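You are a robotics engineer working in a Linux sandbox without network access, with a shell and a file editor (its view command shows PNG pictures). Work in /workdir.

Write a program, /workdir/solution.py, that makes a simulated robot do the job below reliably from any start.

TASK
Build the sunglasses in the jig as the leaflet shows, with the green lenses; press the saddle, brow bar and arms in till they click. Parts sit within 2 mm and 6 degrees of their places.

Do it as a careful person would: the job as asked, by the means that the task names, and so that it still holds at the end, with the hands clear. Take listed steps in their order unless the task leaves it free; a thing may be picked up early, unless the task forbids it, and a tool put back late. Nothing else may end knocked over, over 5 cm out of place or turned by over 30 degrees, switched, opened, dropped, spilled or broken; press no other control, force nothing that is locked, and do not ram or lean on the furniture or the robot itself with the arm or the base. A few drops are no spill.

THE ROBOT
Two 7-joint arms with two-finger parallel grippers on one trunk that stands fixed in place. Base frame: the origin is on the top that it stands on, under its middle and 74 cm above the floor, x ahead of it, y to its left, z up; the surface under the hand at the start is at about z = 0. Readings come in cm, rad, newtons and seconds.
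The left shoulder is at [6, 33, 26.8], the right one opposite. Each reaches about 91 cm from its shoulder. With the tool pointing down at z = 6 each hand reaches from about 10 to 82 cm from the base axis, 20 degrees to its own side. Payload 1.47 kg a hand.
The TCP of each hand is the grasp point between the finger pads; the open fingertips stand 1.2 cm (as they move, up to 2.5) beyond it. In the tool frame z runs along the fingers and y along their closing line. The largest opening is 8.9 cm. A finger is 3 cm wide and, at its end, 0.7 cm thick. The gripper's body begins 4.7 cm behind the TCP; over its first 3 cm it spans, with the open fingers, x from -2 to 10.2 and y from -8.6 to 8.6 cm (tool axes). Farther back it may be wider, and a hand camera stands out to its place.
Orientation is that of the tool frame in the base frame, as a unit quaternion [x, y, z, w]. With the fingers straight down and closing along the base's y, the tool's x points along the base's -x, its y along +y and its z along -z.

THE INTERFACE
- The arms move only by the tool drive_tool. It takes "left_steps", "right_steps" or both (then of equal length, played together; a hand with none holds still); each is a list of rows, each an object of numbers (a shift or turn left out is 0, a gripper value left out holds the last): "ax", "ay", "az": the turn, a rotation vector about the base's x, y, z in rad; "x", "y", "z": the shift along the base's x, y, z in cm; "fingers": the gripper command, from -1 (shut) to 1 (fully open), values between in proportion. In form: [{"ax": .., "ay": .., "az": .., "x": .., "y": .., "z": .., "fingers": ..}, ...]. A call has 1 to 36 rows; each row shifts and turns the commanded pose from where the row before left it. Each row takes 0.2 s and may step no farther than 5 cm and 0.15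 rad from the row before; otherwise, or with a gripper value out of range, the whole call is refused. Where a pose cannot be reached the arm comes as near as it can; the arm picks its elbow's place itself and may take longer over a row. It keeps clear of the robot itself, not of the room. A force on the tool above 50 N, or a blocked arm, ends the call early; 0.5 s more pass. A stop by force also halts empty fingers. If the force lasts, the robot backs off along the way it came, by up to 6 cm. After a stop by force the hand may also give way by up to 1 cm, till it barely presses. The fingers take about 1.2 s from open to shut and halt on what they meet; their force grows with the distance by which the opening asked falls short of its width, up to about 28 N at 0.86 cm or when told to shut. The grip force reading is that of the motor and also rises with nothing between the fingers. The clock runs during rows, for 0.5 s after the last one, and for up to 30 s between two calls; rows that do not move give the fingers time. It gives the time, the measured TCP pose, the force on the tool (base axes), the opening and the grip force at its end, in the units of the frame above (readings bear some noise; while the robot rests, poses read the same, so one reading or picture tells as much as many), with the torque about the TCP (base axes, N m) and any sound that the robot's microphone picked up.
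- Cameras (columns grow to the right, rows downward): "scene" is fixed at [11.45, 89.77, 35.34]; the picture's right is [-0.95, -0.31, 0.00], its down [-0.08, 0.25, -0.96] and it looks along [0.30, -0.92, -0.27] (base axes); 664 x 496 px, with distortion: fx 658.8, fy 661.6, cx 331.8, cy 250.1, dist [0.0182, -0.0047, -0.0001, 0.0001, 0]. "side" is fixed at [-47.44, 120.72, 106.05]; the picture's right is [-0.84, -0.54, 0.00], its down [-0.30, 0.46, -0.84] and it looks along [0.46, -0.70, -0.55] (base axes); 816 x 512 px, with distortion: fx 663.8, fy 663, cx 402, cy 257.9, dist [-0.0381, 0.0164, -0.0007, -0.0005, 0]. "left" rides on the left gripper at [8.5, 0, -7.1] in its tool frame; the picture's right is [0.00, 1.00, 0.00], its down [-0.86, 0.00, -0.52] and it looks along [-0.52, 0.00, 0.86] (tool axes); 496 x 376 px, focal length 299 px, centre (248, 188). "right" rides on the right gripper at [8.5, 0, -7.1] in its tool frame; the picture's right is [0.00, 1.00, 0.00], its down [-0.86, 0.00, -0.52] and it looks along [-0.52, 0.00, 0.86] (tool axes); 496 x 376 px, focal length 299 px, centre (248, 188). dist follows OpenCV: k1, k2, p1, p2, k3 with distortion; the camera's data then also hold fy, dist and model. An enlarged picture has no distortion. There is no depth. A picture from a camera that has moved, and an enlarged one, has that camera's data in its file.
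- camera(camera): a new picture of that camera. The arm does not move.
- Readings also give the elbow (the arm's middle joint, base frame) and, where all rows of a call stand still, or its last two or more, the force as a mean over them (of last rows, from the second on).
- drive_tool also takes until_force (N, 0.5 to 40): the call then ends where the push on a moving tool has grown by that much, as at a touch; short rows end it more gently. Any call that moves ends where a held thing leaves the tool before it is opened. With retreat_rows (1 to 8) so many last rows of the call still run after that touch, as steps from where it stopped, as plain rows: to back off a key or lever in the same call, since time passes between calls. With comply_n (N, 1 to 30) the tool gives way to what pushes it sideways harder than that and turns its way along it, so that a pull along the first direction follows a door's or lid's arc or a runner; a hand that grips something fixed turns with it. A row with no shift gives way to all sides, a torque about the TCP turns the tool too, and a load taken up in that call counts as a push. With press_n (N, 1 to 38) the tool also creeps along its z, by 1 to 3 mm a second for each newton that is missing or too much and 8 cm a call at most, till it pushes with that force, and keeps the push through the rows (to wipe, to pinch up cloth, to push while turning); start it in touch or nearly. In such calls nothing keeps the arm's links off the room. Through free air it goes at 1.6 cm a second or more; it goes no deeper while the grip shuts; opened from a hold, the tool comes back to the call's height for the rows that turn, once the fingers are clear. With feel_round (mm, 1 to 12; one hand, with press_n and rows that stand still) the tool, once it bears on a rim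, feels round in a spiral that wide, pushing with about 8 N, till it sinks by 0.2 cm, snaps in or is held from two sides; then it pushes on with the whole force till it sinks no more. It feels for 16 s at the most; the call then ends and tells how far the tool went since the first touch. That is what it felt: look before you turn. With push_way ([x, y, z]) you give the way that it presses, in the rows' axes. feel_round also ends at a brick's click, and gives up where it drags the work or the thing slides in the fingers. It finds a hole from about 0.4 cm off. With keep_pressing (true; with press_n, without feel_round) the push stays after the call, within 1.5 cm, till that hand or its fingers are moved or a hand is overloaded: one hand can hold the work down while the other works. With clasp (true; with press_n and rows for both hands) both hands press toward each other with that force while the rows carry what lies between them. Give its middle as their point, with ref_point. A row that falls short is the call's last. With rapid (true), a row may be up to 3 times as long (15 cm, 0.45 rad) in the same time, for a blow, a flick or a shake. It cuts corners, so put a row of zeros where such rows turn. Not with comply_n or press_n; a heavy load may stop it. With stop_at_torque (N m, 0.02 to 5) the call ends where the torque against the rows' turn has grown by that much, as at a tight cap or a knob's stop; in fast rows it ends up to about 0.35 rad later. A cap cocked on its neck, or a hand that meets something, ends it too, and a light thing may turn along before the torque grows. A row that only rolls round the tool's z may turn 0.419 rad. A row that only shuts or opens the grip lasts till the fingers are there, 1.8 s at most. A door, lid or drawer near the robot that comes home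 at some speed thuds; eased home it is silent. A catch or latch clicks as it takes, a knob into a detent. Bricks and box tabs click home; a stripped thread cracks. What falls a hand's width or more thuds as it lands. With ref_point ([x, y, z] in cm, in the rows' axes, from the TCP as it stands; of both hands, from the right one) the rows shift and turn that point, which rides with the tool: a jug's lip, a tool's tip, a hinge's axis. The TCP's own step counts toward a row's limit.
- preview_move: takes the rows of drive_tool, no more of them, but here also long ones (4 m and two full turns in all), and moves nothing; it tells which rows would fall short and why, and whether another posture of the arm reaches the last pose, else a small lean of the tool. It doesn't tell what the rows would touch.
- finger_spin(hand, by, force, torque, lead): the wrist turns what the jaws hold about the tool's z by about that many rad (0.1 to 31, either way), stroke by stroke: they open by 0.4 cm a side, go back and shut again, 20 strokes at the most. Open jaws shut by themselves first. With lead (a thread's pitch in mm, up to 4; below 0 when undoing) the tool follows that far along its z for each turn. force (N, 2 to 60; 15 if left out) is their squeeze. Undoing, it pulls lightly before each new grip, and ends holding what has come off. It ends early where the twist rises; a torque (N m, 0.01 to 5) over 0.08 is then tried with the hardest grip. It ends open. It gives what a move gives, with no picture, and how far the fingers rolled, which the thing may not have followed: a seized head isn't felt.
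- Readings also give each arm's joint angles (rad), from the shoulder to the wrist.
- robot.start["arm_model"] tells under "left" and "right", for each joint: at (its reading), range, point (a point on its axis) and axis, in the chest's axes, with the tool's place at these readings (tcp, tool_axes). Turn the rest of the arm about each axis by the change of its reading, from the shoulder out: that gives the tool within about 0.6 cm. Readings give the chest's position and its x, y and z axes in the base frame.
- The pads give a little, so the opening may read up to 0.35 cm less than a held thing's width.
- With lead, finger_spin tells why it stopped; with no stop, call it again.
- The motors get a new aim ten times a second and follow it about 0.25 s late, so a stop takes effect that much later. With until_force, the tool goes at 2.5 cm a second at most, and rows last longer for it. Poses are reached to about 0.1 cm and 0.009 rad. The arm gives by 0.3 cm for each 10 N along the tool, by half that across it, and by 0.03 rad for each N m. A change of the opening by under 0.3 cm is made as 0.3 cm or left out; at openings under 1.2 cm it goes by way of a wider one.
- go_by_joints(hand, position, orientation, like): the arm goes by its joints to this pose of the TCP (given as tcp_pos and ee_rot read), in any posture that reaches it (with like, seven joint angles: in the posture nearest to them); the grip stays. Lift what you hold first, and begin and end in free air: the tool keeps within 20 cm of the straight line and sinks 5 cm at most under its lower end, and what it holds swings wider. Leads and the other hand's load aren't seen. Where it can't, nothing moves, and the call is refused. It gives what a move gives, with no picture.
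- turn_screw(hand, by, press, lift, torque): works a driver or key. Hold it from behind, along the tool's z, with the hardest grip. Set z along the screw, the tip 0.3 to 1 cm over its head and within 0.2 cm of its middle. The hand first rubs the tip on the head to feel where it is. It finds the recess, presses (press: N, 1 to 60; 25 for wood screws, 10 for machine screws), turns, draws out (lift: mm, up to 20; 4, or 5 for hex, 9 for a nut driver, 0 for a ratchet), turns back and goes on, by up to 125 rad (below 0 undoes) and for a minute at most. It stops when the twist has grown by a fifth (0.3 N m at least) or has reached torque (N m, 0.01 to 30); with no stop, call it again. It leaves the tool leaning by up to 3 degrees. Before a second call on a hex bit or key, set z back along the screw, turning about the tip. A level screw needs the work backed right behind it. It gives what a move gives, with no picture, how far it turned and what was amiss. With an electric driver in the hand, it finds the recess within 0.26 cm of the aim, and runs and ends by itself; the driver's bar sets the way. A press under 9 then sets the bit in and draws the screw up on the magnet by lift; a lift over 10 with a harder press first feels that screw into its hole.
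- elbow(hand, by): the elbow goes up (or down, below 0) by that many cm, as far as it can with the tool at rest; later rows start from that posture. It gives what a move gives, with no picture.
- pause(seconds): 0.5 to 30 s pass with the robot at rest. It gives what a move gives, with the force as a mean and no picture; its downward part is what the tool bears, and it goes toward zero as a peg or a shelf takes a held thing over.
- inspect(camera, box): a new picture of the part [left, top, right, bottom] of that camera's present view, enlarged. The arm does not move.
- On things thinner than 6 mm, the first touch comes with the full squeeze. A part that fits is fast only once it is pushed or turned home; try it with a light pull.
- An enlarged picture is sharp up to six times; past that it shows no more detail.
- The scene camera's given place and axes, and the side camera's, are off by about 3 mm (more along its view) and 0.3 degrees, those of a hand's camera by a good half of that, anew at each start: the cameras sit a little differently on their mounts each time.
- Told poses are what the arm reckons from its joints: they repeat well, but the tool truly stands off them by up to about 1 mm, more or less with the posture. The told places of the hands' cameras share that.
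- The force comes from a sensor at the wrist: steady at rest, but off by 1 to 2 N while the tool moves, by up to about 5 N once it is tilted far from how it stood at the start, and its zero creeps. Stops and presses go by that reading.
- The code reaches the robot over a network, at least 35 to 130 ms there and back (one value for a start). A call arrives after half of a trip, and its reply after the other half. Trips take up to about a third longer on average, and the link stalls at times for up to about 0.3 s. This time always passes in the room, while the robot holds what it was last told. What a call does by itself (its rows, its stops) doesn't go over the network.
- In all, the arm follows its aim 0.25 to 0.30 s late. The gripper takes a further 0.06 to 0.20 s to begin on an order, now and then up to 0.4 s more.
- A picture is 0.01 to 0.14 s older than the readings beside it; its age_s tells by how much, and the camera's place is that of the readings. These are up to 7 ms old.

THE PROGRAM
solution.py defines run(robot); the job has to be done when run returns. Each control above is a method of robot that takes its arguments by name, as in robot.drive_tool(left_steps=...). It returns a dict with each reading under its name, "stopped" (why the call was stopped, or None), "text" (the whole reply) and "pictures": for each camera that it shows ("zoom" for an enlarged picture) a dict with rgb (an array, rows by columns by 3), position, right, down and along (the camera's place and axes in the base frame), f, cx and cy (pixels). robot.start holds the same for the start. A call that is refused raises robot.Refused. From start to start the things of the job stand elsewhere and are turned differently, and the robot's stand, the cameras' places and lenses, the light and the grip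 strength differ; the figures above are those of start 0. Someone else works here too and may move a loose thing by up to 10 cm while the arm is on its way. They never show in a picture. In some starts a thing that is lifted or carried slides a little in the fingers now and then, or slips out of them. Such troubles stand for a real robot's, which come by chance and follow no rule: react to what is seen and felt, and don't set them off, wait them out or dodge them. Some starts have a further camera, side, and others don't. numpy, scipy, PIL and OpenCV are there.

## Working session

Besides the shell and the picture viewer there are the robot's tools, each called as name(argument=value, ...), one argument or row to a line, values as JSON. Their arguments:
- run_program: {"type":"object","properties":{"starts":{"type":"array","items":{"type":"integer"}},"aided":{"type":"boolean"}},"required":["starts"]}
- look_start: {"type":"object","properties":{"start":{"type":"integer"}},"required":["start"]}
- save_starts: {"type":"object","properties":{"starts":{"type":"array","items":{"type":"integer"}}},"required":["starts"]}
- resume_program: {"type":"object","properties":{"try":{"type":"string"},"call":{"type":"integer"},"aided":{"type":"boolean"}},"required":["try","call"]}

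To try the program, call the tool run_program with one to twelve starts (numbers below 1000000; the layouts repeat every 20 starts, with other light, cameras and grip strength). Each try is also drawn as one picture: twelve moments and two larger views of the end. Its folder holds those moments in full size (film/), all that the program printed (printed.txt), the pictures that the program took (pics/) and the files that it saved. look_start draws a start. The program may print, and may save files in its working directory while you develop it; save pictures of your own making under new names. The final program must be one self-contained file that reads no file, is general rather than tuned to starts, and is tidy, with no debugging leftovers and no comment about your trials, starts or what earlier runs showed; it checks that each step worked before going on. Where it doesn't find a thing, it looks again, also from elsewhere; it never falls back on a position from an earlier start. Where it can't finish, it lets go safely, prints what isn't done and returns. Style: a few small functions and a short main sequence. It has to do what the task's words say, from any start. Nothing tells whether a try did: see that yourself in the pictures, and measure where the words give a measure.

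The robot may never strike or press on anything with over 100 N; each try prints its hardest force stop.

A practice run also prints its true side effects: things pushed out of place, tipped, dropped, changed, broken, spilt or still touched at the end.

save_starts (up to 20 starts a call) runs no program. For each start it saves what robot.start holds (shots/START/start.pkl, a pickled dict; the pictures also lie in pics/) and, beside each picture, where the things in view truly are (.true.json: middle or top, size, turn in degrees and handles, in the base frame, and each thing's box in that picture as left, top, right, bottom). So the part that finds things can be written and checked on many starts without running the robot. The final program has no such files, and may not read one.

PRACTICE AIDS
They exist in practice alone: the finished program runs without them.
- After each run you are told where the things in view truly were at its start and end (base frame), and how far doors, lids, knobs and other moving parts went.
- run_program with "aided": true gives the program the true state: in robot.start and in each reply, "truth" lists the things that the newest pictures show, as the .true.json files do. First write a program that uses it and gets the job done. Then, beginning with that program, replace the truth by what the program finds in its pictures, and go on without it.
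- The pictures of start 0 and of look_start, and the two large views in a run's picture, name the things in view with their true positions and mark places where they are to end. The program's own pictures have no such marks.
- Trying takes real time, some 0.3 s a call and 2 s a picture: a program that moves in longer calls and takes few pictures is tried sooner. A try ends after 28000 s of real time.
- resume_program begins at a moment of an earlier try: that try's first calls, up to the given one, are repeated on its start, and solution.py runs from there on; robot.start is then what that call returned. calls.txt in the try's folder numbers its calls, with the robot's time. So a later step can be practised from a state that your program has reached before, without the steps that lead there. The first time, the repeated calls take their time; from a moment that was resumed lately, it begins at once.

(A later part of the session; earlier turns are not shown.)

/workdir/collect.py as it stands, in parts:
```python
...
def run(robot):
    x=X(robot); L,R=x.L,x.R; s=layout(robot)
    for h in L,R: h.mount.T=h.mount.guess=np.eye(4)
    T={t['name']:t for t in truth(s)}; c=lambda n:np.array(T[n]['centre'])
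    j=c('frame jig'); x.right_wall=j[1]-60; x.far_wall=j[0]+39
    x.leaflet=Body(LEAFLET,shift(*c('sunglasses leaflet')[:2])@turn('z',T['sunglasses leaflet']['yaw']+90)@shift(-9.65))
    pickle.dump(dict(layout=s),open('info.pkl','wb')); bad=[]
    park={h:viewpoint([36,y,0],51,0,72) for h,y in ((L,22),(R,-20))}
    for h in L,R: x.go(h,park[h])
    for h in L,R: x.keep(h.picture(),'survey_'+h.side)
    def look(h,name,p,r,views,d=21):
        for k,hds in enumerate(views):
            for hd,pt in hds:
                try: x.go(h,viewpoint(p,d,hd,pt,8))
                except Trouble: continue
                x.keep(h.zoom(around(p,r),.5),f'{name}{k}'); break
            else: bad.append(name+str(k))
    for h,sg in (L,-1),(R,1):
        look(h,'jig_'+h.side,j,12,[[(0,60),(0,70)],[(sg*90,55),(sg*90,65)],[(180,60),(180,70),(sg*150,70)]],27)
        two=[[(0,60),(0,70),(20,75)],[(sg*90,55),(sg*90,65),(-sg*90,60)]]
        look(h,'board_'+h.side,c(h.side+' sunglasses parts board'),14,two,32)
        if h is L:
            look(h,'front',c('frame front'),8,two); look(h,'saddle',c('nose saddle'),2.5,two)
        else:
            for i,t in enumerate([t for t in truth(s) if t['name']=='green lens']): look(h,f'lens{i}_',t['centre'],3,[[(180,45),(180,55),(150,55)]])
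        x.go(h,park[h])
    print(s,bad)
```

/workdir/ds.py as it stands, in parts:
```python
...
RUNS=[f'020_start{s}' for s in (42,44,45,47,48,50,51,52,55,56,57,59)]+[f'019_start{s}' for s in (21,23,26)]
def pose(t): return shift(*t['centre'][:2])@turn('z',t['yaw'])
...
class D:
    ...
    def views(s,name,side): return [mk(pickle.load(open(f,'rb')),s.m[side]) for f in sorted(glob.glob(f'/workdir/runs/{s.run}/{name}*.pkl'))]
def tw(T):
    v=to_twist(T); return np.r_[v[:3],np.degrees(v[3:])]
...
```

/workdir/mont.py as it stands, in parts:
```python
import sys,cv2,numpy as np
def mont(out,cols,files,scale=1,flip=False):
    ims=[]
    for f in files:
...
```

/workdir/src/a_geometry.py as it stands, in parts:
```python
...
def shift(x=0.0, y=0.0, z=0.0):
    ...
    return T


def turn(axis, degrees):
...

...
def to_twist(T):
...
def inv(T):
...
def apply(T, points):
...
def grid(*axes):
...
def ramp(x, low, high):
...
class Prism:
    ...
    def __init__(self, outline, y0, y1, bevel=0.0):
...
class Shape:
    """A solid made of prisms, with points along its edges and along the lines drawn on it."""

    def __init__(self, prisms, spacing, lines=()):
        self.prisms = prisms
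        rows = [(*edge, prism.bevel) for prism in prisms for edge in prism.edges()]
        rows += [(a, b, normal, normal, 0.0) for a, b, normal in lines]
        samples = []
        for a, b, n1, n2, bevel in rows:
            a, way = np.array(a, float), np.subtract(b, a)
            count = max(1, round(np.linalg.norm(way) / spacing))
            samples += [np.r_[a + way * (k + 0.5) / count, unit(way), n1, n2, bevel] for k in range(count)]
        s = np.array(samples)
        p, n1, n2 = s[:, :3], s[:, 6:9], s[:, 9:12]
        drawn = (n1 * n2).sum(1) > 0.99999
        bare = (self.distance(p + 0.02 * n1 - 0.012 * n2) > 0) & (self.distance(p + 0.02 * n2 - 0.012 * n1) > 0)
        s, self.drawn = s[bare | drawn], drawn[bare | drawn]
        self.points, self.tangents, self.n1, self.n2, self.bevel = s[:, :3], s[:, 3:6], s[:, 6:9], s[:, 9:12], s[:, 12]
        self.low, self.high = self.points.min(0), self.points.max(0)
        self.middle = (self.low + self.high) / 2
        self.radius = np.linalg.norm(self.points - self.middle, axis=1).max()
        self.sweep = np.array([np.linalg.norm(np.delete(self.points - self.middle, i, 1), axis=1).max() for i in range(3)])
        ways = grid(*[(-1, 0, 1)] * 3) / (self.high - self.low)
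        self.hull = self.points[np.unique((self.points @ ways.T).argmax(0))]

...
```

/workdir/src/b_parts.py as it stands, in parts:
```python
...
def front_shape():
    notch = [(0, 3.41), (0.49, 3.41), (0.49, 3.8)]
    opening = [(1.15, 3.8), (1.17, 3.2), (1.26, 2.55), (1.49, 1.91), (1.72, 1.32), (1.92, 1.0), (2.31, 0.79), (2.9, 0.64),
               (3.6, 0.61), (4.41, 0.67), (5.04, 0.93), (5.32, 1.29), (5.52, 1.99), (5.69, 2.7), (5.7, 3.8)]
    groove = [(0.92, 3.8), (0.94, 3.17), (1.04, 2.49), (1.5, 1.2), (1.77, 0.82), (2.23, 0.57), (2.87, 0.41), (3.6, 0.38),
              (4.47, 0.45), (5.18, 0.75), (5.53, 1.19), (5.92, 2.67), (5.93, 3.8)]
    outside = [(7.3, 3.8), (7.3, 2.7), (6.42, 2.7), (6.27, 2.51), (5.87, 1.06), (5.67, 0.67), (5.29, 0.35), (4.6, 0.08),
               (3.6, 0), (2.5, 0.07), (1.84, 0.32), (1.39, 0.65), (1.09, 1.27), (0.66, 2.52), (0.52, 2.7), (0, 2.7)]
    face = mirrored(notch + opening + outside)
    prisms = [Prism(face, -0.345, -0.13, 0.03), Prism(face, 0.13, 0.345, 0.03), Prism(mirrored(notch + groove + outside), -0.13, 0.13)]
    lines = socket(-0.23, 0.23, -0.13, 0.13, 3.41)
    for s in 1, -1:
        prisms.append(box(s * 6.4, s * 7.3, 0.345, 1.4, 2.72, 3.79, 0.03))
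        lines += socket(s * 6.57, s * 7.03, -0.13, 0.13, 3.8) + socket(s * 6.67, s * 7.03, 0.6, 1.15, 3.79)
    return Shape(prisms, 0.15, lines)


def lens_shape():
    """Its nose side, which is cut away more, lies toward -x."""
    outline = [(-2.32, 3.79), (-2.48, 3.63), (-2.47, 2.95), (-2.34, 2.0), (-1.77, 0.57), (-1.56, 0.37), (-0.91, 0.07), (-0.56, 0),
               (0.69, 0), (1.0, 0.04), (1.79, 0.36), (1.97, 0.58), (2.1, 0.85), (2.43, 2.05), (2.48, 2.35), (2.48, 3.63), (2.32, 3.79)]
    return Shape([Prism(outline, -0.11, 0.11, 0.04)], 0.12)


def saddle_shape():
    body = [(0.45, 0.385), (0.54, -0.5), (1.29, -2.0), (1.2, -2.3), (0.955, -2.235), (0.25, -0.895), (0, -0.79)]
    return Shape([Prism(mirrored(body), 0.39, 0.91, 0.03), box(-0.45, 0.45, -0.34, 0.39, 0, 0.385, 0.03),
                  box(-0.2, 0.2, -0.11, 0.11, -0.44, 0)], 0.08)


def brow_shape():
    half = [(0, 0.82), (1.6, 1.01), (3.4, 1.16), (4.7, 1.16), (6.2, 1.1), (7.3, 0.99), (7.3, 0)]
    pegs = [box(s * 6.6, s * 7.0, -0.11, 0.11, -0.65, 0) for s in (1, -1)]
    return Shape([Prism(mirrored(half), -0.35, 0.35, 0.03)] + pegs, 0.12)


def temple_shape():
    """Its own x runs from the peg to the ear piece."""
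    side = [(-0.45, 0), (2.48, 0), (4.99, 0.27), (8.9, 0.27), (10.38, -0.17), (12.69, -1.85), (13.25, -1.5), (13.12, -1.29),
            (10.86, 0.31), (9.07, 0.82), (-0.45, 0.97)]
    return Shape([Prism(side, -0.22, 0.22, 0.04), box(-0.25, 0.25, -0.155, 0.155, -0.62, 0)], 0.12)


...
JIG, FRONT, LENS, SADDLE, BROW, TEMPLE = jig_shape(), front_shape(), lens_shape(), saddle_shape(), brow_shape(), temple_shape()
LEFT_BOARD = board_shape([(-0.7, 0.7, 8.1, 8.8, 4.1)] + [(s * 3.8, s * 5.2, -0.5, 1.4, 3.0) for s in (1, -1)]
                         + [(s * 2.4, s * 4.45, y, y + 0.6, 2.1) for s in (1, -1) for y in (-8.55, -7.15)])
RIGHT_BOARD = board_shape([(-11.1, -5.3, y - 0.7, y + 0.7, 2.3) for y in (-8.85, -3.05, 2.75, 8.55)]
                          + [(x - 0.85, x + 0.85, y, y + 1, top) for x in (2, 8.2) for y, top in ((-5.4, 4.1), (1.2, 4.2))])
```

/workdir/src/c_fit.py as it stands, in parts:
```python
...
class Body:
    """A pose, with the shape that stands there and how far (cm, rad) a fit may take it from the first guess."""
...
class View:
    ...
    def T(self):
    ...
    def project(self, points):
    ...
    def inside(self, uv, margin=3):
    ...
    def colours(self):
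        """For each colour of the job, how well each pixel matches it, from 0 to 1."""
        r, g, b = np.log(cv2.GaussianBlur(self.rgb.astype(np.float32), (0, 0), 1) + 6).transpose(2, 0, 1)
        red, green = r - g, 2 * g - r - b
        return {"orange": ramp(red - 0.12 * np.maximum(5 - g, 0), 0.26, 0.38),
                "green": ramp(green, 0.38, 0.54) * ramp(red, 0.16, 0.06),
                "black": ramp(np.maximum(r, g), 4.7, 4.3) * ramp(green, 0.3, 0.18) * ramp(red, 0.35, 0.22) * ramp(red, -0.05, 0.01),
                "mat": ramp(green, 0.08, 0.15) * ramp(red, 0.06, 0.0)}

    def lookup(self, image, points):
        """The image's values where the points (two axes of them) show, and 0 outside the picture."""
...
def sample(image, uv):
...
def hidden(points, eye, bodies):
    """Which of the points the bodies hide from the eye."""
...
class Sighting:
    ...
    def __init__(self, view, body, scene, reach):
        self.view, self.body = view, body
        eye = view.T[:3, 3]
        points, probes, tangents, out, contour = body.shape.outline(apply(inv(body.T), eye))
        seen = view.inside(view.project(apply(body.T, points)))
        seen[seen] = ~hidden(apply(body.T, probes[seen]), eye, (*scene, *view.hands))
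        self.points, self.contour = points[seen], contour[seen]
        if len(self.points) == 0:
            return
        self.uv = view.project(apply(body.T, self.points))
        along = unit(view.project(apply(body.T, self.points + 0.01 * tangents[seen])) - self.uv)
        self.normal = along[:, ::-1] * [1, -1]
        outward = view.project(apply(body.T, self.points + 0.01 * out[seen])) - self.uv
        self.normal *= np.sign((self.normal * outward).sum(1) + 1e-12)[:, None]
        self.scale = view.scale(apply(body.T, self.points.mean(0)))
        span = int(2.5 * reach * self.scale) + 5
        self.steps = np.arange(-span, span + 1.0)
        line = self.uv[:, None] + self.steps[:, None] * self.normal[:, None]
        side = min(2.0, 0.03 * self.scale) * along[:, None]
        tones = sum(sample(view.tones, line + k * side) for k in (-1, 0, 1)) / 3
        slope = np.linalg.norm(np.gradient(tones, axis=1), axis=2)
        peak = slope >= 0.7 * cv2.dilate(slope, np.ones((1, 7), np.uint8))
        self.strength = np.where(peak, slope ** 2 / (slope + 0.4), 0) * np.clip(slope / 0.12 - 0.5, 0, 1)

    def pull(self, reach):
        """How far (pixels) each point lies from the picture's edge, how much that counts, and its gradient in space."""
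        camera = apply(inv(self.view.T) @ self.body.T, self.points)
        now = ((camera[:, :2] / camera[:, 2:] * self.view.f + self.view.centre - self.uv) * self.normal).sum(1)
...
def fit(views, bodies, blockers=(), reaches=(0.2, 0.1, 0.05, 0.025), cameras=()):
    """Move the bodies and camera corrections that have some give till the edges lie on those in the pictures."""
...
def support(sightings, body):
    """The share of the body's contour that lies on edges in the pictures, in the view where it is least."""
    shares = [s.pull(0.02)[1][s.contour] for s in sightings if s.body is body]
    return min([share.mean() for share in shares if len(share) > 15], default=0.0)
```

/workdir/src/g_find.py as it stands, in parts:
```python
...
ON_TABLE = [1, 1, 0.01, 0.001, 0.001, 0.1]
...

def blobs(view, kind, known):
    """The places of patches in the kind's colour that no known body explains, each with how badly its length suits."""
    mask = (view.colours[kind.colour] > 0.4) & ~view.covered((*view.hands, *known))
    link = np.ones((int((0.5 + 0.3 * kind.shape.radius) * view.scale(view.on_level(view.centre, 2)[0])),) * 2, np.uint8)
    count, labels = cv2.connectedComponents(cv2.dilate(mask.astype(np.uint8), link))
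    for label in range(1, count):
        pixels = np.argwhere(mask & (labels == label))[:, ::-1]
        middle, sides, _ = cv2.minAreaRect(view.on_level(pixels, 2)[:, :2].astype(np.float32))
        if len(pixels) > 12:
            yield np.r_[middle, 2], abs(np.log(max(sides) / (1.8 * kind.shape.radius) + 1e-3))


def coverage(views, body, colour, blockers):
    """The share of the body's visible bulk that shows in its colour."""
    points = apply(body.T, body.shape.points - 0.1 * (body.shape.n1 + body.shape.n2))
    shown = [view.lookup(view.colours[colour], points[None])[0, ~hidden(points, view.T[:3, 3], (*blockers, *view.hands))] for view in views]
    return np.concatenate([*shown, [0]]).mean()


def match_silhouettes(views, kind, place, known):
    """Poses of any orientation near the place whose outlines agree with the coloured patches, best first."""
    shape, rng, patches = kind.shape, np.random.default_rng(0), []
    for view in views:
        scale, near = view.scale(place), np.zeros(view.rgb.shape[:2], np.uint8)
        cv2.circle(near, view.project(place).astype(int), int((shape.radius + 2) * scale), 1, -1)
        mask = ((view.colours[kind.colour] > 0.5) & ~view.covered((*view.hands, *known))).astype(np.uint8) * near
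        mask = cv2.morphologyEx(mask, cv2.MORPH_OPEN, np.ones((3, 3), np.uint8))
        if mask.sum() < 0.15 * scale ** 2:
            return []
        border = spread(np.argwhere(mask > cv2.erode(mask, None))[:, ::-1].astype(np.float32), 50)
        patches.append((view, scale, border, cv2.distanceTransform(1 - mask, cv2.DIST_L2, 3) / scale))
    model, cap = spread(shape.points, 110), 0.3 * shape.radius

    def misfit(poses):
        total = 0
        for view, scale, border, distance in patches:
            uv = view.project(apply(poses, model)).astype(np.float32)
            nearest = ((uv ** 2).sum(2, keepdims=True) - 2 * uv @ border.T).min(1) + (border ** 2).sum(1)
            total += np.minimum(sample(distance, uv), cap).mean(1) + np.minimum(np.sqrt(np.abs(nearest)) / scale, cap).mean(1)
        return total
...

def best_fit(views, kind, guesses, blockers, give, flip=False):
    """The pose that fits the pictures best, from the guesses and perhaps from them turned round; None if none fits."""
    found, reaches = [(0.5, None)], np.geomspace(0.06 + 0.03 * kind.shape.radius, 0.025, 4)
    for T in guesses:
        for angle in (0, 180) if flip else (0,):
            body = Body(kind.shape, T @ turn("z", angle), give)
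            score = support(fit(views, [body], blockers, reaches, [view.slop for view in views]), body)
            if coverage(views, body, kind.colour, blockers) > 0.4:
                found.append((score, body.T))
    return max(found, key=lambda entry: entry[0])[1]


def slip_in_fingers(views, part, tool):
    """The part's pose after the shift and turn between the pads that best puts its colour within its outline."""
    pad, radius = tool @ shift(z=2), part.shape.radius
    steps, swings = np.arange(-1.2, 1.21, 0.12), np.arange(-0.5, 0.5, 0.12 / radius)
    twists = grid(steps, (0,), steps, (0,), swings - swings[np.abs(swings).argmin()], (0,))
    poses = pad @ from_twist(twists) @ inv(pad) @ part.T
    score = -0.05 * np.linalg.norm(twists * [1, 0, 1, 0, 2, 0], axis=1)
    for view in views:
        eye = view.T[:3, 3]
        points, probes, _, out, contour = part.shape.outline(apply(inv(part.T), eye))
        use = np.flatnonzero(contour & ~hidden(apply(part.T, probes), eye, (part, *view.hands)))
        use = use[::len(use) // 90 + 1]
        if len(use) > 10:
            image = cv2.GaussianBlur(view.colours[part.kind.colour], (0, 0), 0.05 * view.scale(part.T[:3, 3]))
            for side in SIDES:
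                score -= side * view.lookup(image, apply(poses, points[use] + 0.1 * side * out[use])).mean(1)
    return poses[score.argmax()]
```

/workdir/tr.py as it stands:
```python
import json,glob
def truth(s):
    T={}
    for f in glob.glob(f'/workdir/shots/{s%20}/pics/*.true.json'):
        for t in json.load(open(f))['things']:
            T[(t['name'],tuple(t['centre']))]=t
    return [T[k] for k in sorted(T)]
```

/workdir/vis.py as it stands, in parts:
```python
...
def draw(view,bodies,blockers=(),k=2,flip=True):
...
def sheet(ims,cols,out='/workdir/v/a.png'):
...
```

View /workdir/v/a.png

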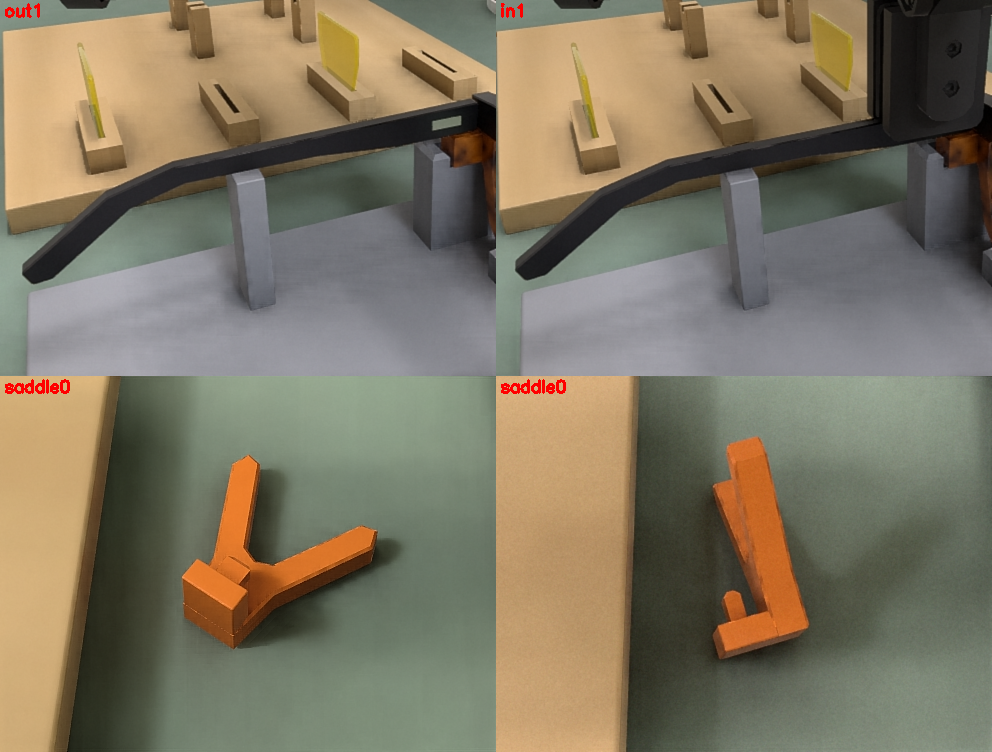

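```bash
cd /workdir && cat > t_green.py <<'EOF'
from ds import *
for r in RUNS:
    d=D(r)
    B=Body(RIGHT_BOARD,pose(d.T['right sunglasses parts board']),ON_TABLE)
    V=d.views('board_right','right')
    if not V: continue
    fit(V,[B],reaches=(.4,.2,.1,.05))
    L=[Body(LENS,B.T@shift(-8.17,y,1.5)) for y in (-8.85,-3.05,2.75,8.55)]
    out=[]
    for l in L:
        v=V[0]; p=apply(l.T,grid(np.linspace(-1.5,1.5,5),(0,),np.linspace(1.5,3.2,4)))
        c=np.log(sample(v.rgb.astype(np.float32),v.project(p)[None])[0].mean(0)+6)
        out.append('%.2f(u%.2f v%.2f)'%(coverage(V[:1],l,'green',[B]),c[0]-c[1],c[1]-c[2]))
    print(d.n,*out)
EOF
python t_green.py
```

```text
42 0.21(u0.17 v0.44) 0.00(u0.24 v1.18) 0.07(u0.03 v0.61) 0.18(u0.24 v1.91)
44 0.39(u-0.04 v0.62) 0.00(u0.22 v0.85) 0.39(u0.12 v0.59) 0.00(u0.22 v1.75)
45 0.26(u-0.10 v0.32) 0.03(u0.18 v0.76) 0.21(u0.08 v0.51) 0.01(u0.18 v1.58)
47 0.36(u-0.18 v0.57) 0.00(u0.25 v0.89) 0.09(u0.14 v0.66) 0.00(u0.25 v1.75)
48 0.47(u-0.04 v0.59) 0.00(u0.21 v0.92) 0.47(u0.09 v0.63) 0.00(u0.21 v1.91)
50 0.35(u0.16 v0.57) 0.00(u0.25 v1.46) 0.36(u0.01 v0.74) 0.25(u0.24 v2.31)
51 0.08(u0.15 v0.52) 0.00(u0.26 v1.37) 0.12(u0.04 v0.68) 0.26(u0.25 v2.06)
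52 0.12(u0.09 v0.51) 0.00(u0.23 v1.34) 0.41(u0.02 v0.69) 0.25(u0.23 v2.24)
55 0.45(u0.11 v0.51) 0.00(u0.20 v1.32) 0.68(u-0.03 v0.66) 0.45(u0.20 v2.10)
56 0.32(u-0.08 v0.51) 0.01(u0.20 v0.83) 0.25(u0.08 v0.51) 0.01(u0.21 v1.66)
57 0.37(u0.15 v0.54) 0.00(u0.24 v1.31) 0.34(u0.06 v0.71) 0.05(u0.24 v2.13)
59 0.35(u0.14 v0.48) 0.00(u0.23 v1.25) 0.56(u0.01 v0.63) 0.16(u0.22 v1.97)
21 0.19(u0.14 v0.56) 0.00(u0.23 v1.39) 0.30(u0.01 v0.74) 0.28(u0.23 v2.12)
23 0.33(u0.15 v0.44) 0.00(u0.22 v1.17) 0.37(u0.04 v0.61) 0.18(u0.22 v1.93)
26 0.31(u0.16 v0.51) 0.07(u0.24 v1.33) 0.33(u0.04 v0.68) 0.27(u0.23 v2.12)
```

```bash
cd /workdir && python mont.py 3 0.8 f runs/020_start{42,47,51}/board_right0.png runs/020_start{42,47,51}/lens0_0.png runs/020_start{42,47,51}/lens1_0.png
```

```text
(no output)
```

View /workdir/v/a.png

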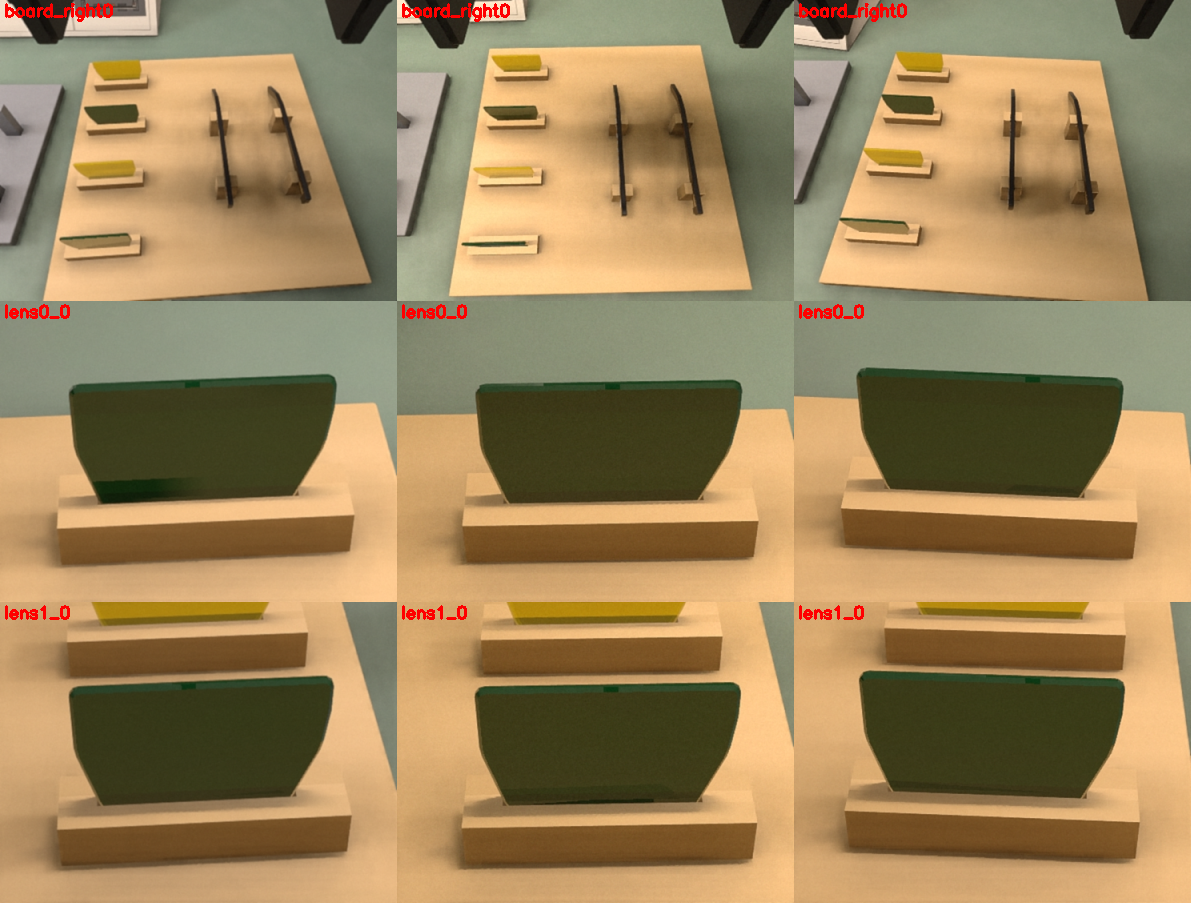

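```bash
cd /workdir && python - <<'EOF'
import re
p='src/c_fit.py'; s=open(p).read()
s=s.replace('"green": ramp(green, 0.38, 0.54) * ramp(red, 0.16, 0.06),','"green": ramp(green, 0.36, 0.5) * ramp(red, 0.2, 0.1) * ramp(r, 5.0, 4.7),')
open(p,'w').write(s)
EOF
cat > t_green2.py <<'EOF'
from ds import *
import types
K=types.SimpleNamespace(shape=LENS,colour='green')
ims=[]
for r in RUNS:
    d=D(r)
    B=Body(RIGHT_BOARD,pose(d.T['right sunglasses parts board']),ON_TABLE)
    V=d.views('board_right','right')
    if not V: continue
    fit(V,[B],reaches=(.4,.2,.1,.05))
    out=[]
    for i,y in enumerate((-8.85,2.75)):
        W=d.views(f'lens{i}_','right')
        if not W: continue
        for f in 0,180:
            b=Body(LENS,B.T@shift(-8.17,y,1.5)@turn('z',f),[.3]*3+[.05]*3)
            S=fit(W,[b],[B],np.geomspace(0.06 + 0.03 * LENS.radius, 0.025, 4),[v.slop for v in W])
            out.append('%.2f/%.2f'%(support(S,b),coverage(W,b,'green',[B])))
    print(d.n,*out)
    ims.append(cv2.resize((V[0].colours['green']*255).astype(np.uint8),None,fx=.6,fy=.6)[::-1,::-1,None].repeat(3,2))
sheet(ims,5)
EOF
python t_green2.py
```

```text
42 0.96/1.00 0.95/0.98 0.96/1.00 0.88/0.87
44 0.96/1.00 0.96/0.99 0.92/0.99 0.90/0.97
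45 0.97/1.00 0.96/0.98 0.97/1.00 0.97/0.99
47 0.96/0.99 0.96/0.98 0.97/1.00 0.97/0.99
48 0.96/1.00 0.96/0.99 0.91/0.98 0.90/0.96
50 0.96/1.00 0.96/0.99 0.89/0.83 0.90/0.85
51 0.96/1.00 0.96/0.99 0.91/0.85 0.89/0.82
52 0.96/1.00 0.93/0.97 0.97/1.00 0.94/0.97
55 0.96/1.00 0.95/0.98 0.91/0.97 0.88/0.95
56 0.96/1.00 0.96/0.98 0.88/0.81 0.88/0.83
57 0.96/1.00 0.95/0.97 0.97/1.00 0.95/0.96
59 0.96/1.00 0.95/0.98 0.91/0.99 0.90/0.98
21 0.97/1.00 0.96/1.00 0.90/0.96 0.90/0.96
23 0.97/0.99 0.97/0.97 0.88/0.87 0.89/0.87
26 0.97/0.99 0.96/0.99 0.97/0.99 0.96/0.99
```

```bash
cd /workdir && cat > t_green2.py <<'EOF'
from ds import *
import types
def sup2(S,b,sig):
    out=[]
    for s in S:
        if s.body is b:
            gap,w,_,_=s.pull(0.03); out.append((w/(1+(gap/max(sig*s.scale,1))**2))[s.contour].mean())
    return min(out)
ims=[]
for r in RUNS:
    d=D(r)
    B=Body(RIGHT_BOARD,pose(d.T['right sunglasses parts board']),ON_TABLE)
    V=d.views('board_right','right')
    if not V: continue
    fit(V,[B],reaches=(.4,.2,.1,.05))
    out=[]
    for i,y in enumerate((-8.85,2.75)):
        W=d.views(f'lens{i}_','right')
        if not W: continue
        for f in 0,180:
            b=Body(LENS,B.T@shift(-8.17,y,1.5)@turn('z',f),[.3]*3+[.05]*3)
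            S=fit(W,[b],[B],np.geomspace(0.06 + 0.03 * LENS.radius, 0.025, 4),[v.slop for v in W])
            out.append('%.2f/%.2f %s'%(sup2(S,b,.015),sup2(S,b,.03),tw(inv(b.guess)@b.T)[3:].round(1)))
            if d.n in(42,50) : ims.append(draw(W[0],[b],[B],k=1))
    print(d.n,*out,sep=' | ')
sheet(ims,4)
EOF
python t_green2.py
```

```text
42 | 0.85/0.93 [-0.5 -0.2  0.2] | 0.74/0.87 [0.8 3.9 4.2] | 0.86/0.93 [-0.6 -0.1 -0. ] | 0.58/0.77 [-0.8  5.3  2.4]
44 | 0.82/0.92 [-0.6  0.1 -0.2] | 0.71/0.86 [0.8 3.7 3.9] | 0.71/0.84 [ 3.1 -0.1  0. ] | 0.61/0.78 [-2.6  3.8  4.3]
45 | 0.84/0.93 [-0.8  0.   0.1] | 0.70/0.86 [1.2 3.7 4.1] | 0.84/0.93 [-0.9  0.1 -0.1] | 0.74/0.89 [1.1 3.7 4.1]
47 | 0.83/0.92 [-0.8  0.1  0.1] | 0.74/0.88 [1.  3.7 4.2] | 0.85/0.93 [-0.6  0.3 -0.1] | 0.75/0.89 [0.8 3.6 4. ]
48 | 0.83/0.92 [-0.9  0.3 -0.1] | 0.70/0.86 [0.7 3.7 4.3] | 0.70/0.83 [ 2.5  0.2 -0.3] | 0.61/0.77 [-2.4  3.6  4.2]
50 | 0.83/0.92 [-0.6  0.  -0.1] | 0.72/0.87 [1.  3.7 4.1] | 0.73/0.83 [ 2.6 -0.1 -0.1] | 0.63/0.79 [-2.1  4.4  3.5]
51 | 0.84/0.93 [-0.9  0.  -0.2] | 0.72/0.87 [0.7 3.9 4.1] | 0.78/0.86 [ 2.4  0.1 -0.1] | 0.69/0.81 [-2.7  3.7  4.3]
52 | 0.77/0.90 [ 0.4 -0.1  0.1] | 0.71/0.85 [1.1 2.9 3.2] | 0.80/0.91 [ 0.3 -0.1  0.1] | 0.69/0.84 [1.1 3.  3.2]
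55 | 0.82/0.92 [-0.4  0.   0. ] | 0.69/0.85 [0.8 3.7 4.2] | 0.65/0.80 [ 2.  -0.7 -1.3] | 0.60/0.77 [-0.8  4.6  2.6]
56 | 0.79/0.91 [-0.8  0.1  0. ] | 0.72/0.87 [1.3 3.7 4.1] | 0.68/0.80 [ 3.2 -0.4  0. ] | 0.53/0.73 [-2.1  4.9  3.7]
57 | 0.80/0.91 [-0.4 -0.2  0.1] | 0.73/0.86 [1.2 3.9 3.9] | 0.81/0.92 [-0.3 -0.3  0.1] | 0.73/0.87 [1.1 3.9 4. ]
59 | 0.80/0.92 [-0.2 -0.3  0.3] | 0.70/0.86 [0.8 4.  4.4] | 0.65/0.81 [ 2.8 -0.  -0.1] | 0.54/0.74 [-2.4  3.7  4.3]
21 | 0.85/0.93 [-0.8 -0.   0.2] | 0.72/0.87 [0.2 3.7 4.2] | 0.78/0.86 [2.7 0.3 0.1] | 0.70/0.81 [-3.4  3.4  4.3]
23 | 0.83/0.93 [-0.6 -0.  -0.1] | 0.74/0.88 [1.  3.7 4. ] | 0.58/0.75 [ 1.6 -1.4 -1.9] | 0.57/0.76 [-1.2  5.1  2.3]
26 | 0.83/0.92 [-0.4  0.1  0.1] | 0.68/0.84 [-0.6  3.3  3.9] | 0.84/0.93 [-0.4  0.3 -0. ] | 0.72/0.86 [-0.4  3.3  3.8]
```

View /workdir/v/a.png

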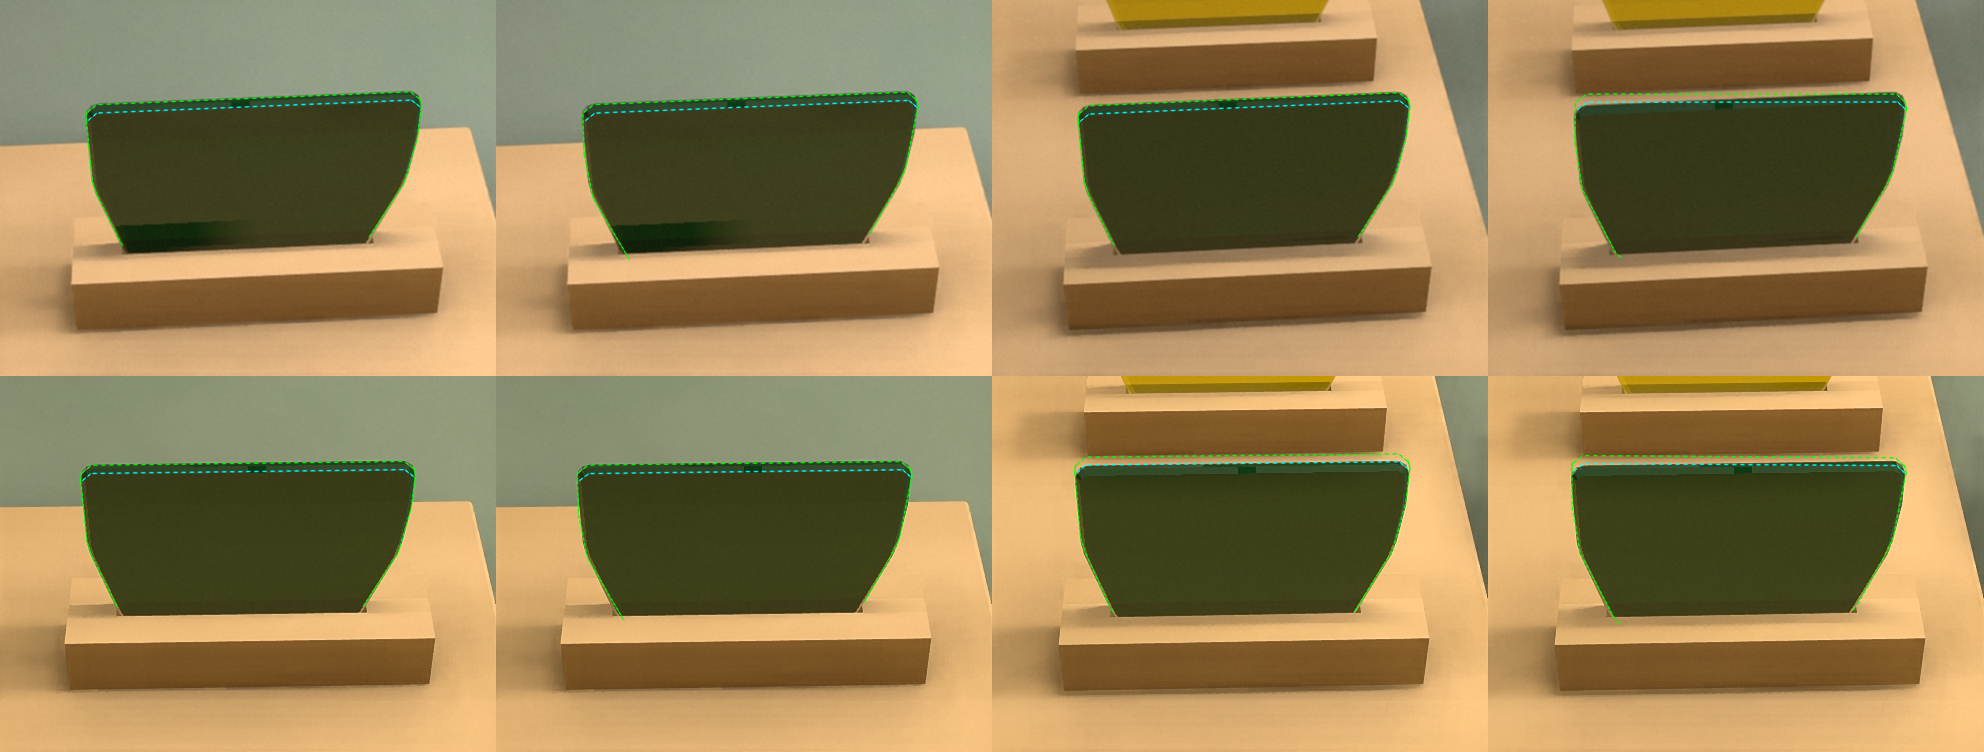

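```bash
cd /workdir && python - <<'EOF'
def sub(p,*pairs):
    s=open(p).read()
    for a,b in pairs:
        assert s.count(a)>=1,(p,a)
        s=s.replace(a,b)
    open(p,'w').write(s)
open('ed.py','w').write('''def sub(p,*pairs):
    p='/workdir/src/'+p if '/' not in p else p
    s=open(p).read()
    for a,b in pairs:
        assert s.count(a)>=1,(p,a)
        s=s.replace(a,b)
    open(p,'w').write(s)
''')
sub('src/a_geometry.py',('def __init__(self, prisms, spacing, lines=()):\n        self.prisms = prisms','def __init__(self, prisms, spacing, colour=None, lines=()):\n        self.prisms, self.colour = prisms, colour'))
sub('src/b_parts.py',('Shape(prisms, 0.15, lines)','Shape(prisms, 0.15, "orange", lines)'),
 ('0.11, 0.04)], 0.12)','0.11, 0.04)], 0.12, "green")'),('-0.44, 0)], 0.08)','-0.44, 0)], 0.08, "orange")'),
 ('+ pegs, 0.12)','+ pegs, 0.12, "black")'),('-0.62, 0)], 0.12)','-0.62, 0)], 0.12, "black")'))
sub('src/c_fit.py',('''np.clip(slope / 0.12 - 0.5, 0, 1)
''','''np.clip(slope / 0.12 - 0.5, 0, 1)
        if body.shape.colour:
            within = sample(view.colours[body.shape.colour], line - max(2.0, 0.05 * self.scale) * self.normal[:, None])
            self.strength *= np.where(self.contour[:, None], 0.2 + 0.8 * within, 1)
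'''),
('''    shares = [s.pull(0.02)[1][s.contour] for s in sightings if s.body is body]
    return min([share.mean() for share in shares if len(share) > 15], default=0.0)''',
'''    shares = []
    for s in sightings:
        if s.body is body and s.contour.sum() > 15:
            gap, weight, _, _ = s.pull(0.03)
            shares.append((weight / (1 + (gap / max(0.025 * s.scale, 1)) ** 2))[s.contour].mean())
    return min(shares, default=0.0)'''))
sub('src/g_find.py',('def blobs(view, kind, known):','def blobs(view, shape, known):'),("the kind's colour","the shape's colour"),
 ('view.colours[kind.colour]','view.colours[shape.colour]'),('0.3 * kind.shape.radius','0.3 * shape.radius'),('1.8 * kind.shape.radius','1.8 * shape.radius'),
 ('def coverage(views, body, colour, blockers):','def coverage(view, body, blockers):'),
 ('''    shown = [view.lookup(view.colours[colour], points[None])[0, ~hidden(points, view.T[:3, 3], (*blockers, *view.hands))] for view in views]
    return np.concatenate([*shown, [0]]).mean()''','''    visible = ~hidden(points, view.T[:3, 3], (*blockers, *view.hands)) & view.inside(view.project(points))
    return view.lookup(view.colours[body.shape.colour], points[None])[0, visible].sum() / (visible.sum() + 1)'''),
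 ('def match_silhouettes(views, kind, place, known):','def match_silhouettes(views, shape, place, known):'),
 ('shape, rng, patches = kind.shape, np.random.default_rng(0), []','rng, patches = np.random.default_rng(0), []'),
 ('part.kind.colour','part.shape.colour'))
s=open('src/g_find.py').read()
a=s.index('def best_fit'); b=s.index('def slip_in_fingers')
s=s[:a]+'''def best_fit(views, shape, guesses, blockers, give):
    """The score and the pose of the best fit to the pictures that one of the guesses leads to."""
    found, reaches = [(0.0, None)], np.geomspace(0.06 + 0.03 * shape.radius, 0.025, 4)
    for T in guesses:
        body = Body(shape, T, give)
        score = support(fit(views, [body], blockers, reaches, [view.slop for view in views]), body)
        score *= ramp(max(coverage(view, body, blockers) for view in views), 0.1, 0.6)
        found.append((score - 0.02 * np.linalg.norm(to_twist(inv(T) @ body.T) / give), body.T))
    return max(found, key=lambda entry: entry[0])


'''+s[b:]
open('src/g_find.py','w').write(s)
EOF
cat > t_green2.py <<'EOF'
from ds import *
for r in RUNS:
    d=D(r)
    B=Body(RIGHT_BOARD,pose(d.T['right sunglasses parts board']),ON_TABLE)
    V=d.views('board_right','right')
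    if not V: continue
    fit(V,[B],reaches=(.4,.2,.1,.05))
    out=[]
    for i,y in enumerate((-8.85,2.75)):
        W=d.views(f'lens{i}_','right')
        if not W: continue
        for f in 0,180:
            G=B.T@shift(-8.17,y,1.5)@turn('z',f)
            s,T=best_fit(W,LENS,[G],[B],[.3]*3+[.05]*3)
            out.append('%.2f %s'%(s,tw(inv(G)@T)[3:].round(1)))
    print(d.n,*out,sep=' | ')
EOF
cat > t_sil.py <<'EOF'
from ds import *
import vis,time,types,sys
rng=np.random.default_rng(1); ims=[]
nm,sh,pic={'f':('frame front',FRONT,'front'),'s':('nose saddle',SADDLE,'saddle')}[sys.argv[1]]
for r in RUNS:
    d=D(r); V=d.views(pic,'left')
    if len(V)<2: continue
    bl=[d.jig,Body(LEFT_BOARD,pose(d.T['left sunglasses parts board']),ON_TABLE)]; fit(d.views('board_left','left'),[bl[1]])
    bl.append(Body(BROW,bl[1].T@shift(0,.5,2.6)))
    t=time.time(); c=np.array(d.T[nm]['centre']); p=np.r_[c[:2]+rng.normal(0,.1*sh.radius,2),2]
    G=match_silhouettes(V,sh,p,[]); t1=time.time()-t
    sc=[best_fit(V,sh,[g@turn('z',f)],bl,[.5]*3+[.2]*3) for g in G for f in (0,180)]
    s,T=max(sc,key=lambda e:e[0]); b=Body(sh,T)
    print(d.n%20,'%.1fs %.1fs'%(t1,time.time()-t),np.round([s for s,_ in sc],2),'cov',np.round([coverage(v,b,bl) for v in V],2),(apply(b.T,sh.middle)-c).round(2),'tilt %.0f/%d'%(np.degrees(np.arccos(b.T[2,2])),d.T[nm]['tilt']),'low %.2f'%apply(b.T,sh.points)[:,2].min())
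    ims+=[cv2.resize(draw(v,[b],bl,k=1),None,fx=.62,fy=.62,interpolation=cv2.INTER_AREA) for v in V]
sheet(ims,6,f'v/{sys.argv[1]}.png')
EOF
python t_green2.py; (python t_sil.py f > v/f.txt &  python t_sil.py s > v/s.txt; wait); cat v/f.txt v/s.txt
```

```text
42 | 0.91 [-0.5 -0.2  0.1] | 0.81 [0.8 4.  4.2] | 0.91 [-0.7  0.1 -0.1] | 0.82 [1.1 3.8 4. ]
44 | 0.89 [-0.6  0.1 -0.3] | 0.79 [0.8 3.7 4. ] | 0.91 [-0.4  0.  -0. ] | 0.80 [0.7 3.8 4.2]
45 | 0.90 [-0.8  0.1  0.2] | 0.79 [1.1 3.7 4.2] | 0.91 [-0.9  0.1 -0. ] | 0.81 [1.1 3.7 4.1]
47 | 0.89 [-0.9  0.2  0.1] | 0.80 [1.1 3.7 4.2] | 0.91 [-0.7  0.4 -0.2] | 0.82 [0.9 3.6 3.9]
48 | 0.90 [-0.9  0.3 -0. ] | 0.79 [0.7 3.7 4.3] | 0.90 [-0.8  0.2 -0.1] | 0.79 [0.8 3.7 4.2]
50 | 0.90 [-0.6  0.1 -0.1] | 0.80 [0.8 3.8 4.2] | 0.90 [-0.8  0.1 -0. ] | 0.80 [1.  3.7 4.1]
51 | 0.91 [-0.8  0.  -0.1] | 0.79 [0.7 3.9 4.1] | 0.91 [-0.9  0.  -0. ] | 0.79 [0.6 3.8 4.2]
52 | 0.87 [ 0.3 -0.   0. ] | 0.79 [1.2 2.9 3.1] | 0.87 [ 0.4  0.  -0. ] | 0.76 [1.1 3.  3.1]
55 | 0.90 [-0.3 -0.   0.1] | 0.78 [0.8 3.7 4.2] | 0.89 [-0.5  0.3 -0.2] | 0.79 [0.9 3.6 4. ]
56 | 0.87 [-0.8  0.1  0.1] | 0.79 [1.3 3.7 4.1] | 0.90 [-0.4 -0.1  0.3] | 0.78 [0.8 3.9 4.3]
57 | 0.89 [-0.4 -0.1  0. ] | 0.79 [1.2 3.9 3.8] | 0.90 [-0.5 -0.1 -0.1] | 0.80 [1.2 3.8 3.8]
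59 | 0.89 [-0.2 -0.3  0.4] | 0.78 [0.8 4.  4.5] | 0.90 [-0.5  0.  -0.1] | 0.80 [0.8 3.8 4.2]
21 | 0.90 [-0.7 -0.1  0.2] | 0.79 [0.2 3.7 4.2] | 0.91 [-0.7  0.1  0.1] | 0.80 [0.1 3.7 4.3]
23 | 0.89 [-0.6  0.1 -0.1] | 0.81 [1.1 3.7 4. ] | 0.90 [-0.6  0.2 -0.2] | 0.82 [0.9 3.7 3.9]
26 | 0.88 [-0.4  0.1  0.1] | 0.76 [-0.6  3.4  4. ] | 0.89 [-0.3  0.3 -0. ] | 0.78 [-0.4  3.3  3.9]
2 0.8s 1.5s [0.61 0.52 0.61 0.52 0.61 0.52] cov [0.85 0.79] [-0.03  0.01  0.04] tilt 0/0 low 1.24
4 1.0s 1.6s [0.58 0.47 0.58 0.47 0.58 0.47] cov [0.97 0.76] [-0.01  0.04  0.12] tilt 0/0 low 1.30
5 0.7s 1.3s [0.54 0.44 0.55 0.44 0.56 0.44] cov [0.85 0.7 ] [-0.01  0.02  0.07] tilt 0/0 low 1.27
7 0.9s 1.5s [0.55 0.43 0.55 0.44 0.54 0.43] cov [0.96 0.7 ] [ 0.07 -0.08  0.07] tilt 0/0 low 1.24
8 0.8s 1.5s [0.57 0.48 0.56 0.49 0.56 0.48] cov [0.85 0.62] [-0.02 -0.24  0.14] tilt 1/0 low 1.31
10 0.8s 1.5s [0.64 0.55 0.64 0.55 0.64 0.56] cov [0.98 0.97] [-0.02 -0.01 -0.01] tilt 0/0 low 1.19
11 0.7s 1.4s [0.61 0.54 0.61 0.54 0.61 0.54] cov [0.96 0.76] [ 0.01 -0.06  0.07] tilt 0/0 low 1.26
12 0.9s 1.5s [0.69 0.62 0.68 0.62 0.69 0.63] cov [0.93 0.94] [0.03 0.06 0.02] tilt 92/93 low 0.08
15 0.8s 1.4s [0.65 0.55 0.65 0.55 0.65 0.54] cov [0.94 0.74] [-0.02  0.07  0.08] tilt 0/0 low 1.27
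16 0.7s 1.3s [0.58 0.5  0.59 0.51 0.59 0.52] cov [0.89 0.73] [-0.08 -0.03  0.02] tilt 0/0 low 1.22
17 0.8s 1.4s [0.6  0.55 0.61 0.56 0.57 0.62] cov [0.89 0.78] [ 0.1  -0.07  0.07] tilt 70/69 low 0.01
19 0.8s 1.5s [0.6  0.49 0.59 0.49 0.6  0.49] cov [0.91 0.72] [-0.01 -0.03  0.09] tilt 0/0 low 1.28
1 0.8s 1.6s [0.57 0.47 0.56 0.47 0.57 0.48] cov [0.71 0.7 ] [-0.04 -0.03  0.04] tilt 0/0 low 1.24
3 0.8s 1.4s [0.48 0.41 0.49 0.41 0.48 0.41] cov [0.83 0.83] [-0.08  0.08  0.05] tilt 1/0 low 0.05
6 0.9s 1.5s [0.61 0.51 0.61 0.5  0.61 0.51] cov [0.97 0.72] [-0.06 -0.09  0.07] tilt 1/0 low 1.27
2 0.9s 1.2s [0.8  0.49 0.8  0.5  0.8  0.38] cov [1. 1.] [-0.01  0.11  0.07] tilt 72/72 low 1.26
4 0.8s 1.1s [0.81 0.35 0.81 0.31 0.81 0.3 ] cov [1. 1.] [0.06 0.1  0.1 ] tilt 72/72 low 1.27
5 0.8s 1.1s [0.77 0.26 0.77 0.28 0.77 0.23] cov [1. 1.] [-0.    0.03  0.12] tilt 72/72 low 1.28
7 0.7s 1.0s [0.79 0.3  0.79 0.3  0.79 0.31] cov [0.98 0.99] [0.08 0.04 0.06] tilt 72/72 low 1.25
8 0.8s 1.1s [0.79 0.25 0.79 0.23 0.79 0.23] cov [1. 1.] [-0.05 -0.18  0.08] tilt 69/69 low 1.10
10 0.7s 1.1s [0.79 0.36 0.79 0.37 0.79 0.36] cov [1. 1.] [ 0.04 -0.    0.01] tilt 72/72 low 1.19
11 0.8s 1.1s [0.82 0.45 0.81 0.41 0.81 0.44] cov [1. 1.] [-0.01 -0.01  0.1 ] tilt 73/72 low 1.29
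12 0.7s 1.0s [0.81 0.34 0.81 0.35 0.81 0.36] cov [1. 1.] [0.04 0.02 0.09] tilt 73/72 low 1.27
15 0.8s 1.1s [0.77 0.22 0.77 0.22 0.78 0.21] cov [1. 1.] [-0.07  0.03  0.14] tilt 90/90 low 0.11
16 0.9s 1.2s [0.79 0.2  0.79 0.21 0.79 0.21] cov [1. 1.] [-0.06  0.03  0.01] tilt 109/110 low 0.04
17 0.8s 1.1s [0.79 0.33 0.79 0.34 0.78 0.37] cov [0.99 0.99] [ 0.11 -0.05  0.07] tilt 72/72 low 1.24
19 0.9s 1.2s [0.83 0.19 0.83 0.19 0.83 0.18] cov [1. 1.] [-0.03 -0.02  0.11] tilt 42/42 low 0.09
1 0.8s 1.1s [0.8  0.28 0.8  0.25 0.8  0.13] cov [1. 1.] [-0.07  0.    0.09] tilt 72/72 low 1.26
3 0.8s 1.1s [0.8  0.17 0.8  0.18 0.8  0.2 ] cov [1. 1.] [-0.09  0.06  0.12] tilt 72/72 low 1.31
6 0.8s 1.1s [0.78 0.34 0.78 0.35 0.78 0.32] cov [1. 1.] [-0.06 -0.05  0.11] tilt 73/72 low 1.30
```

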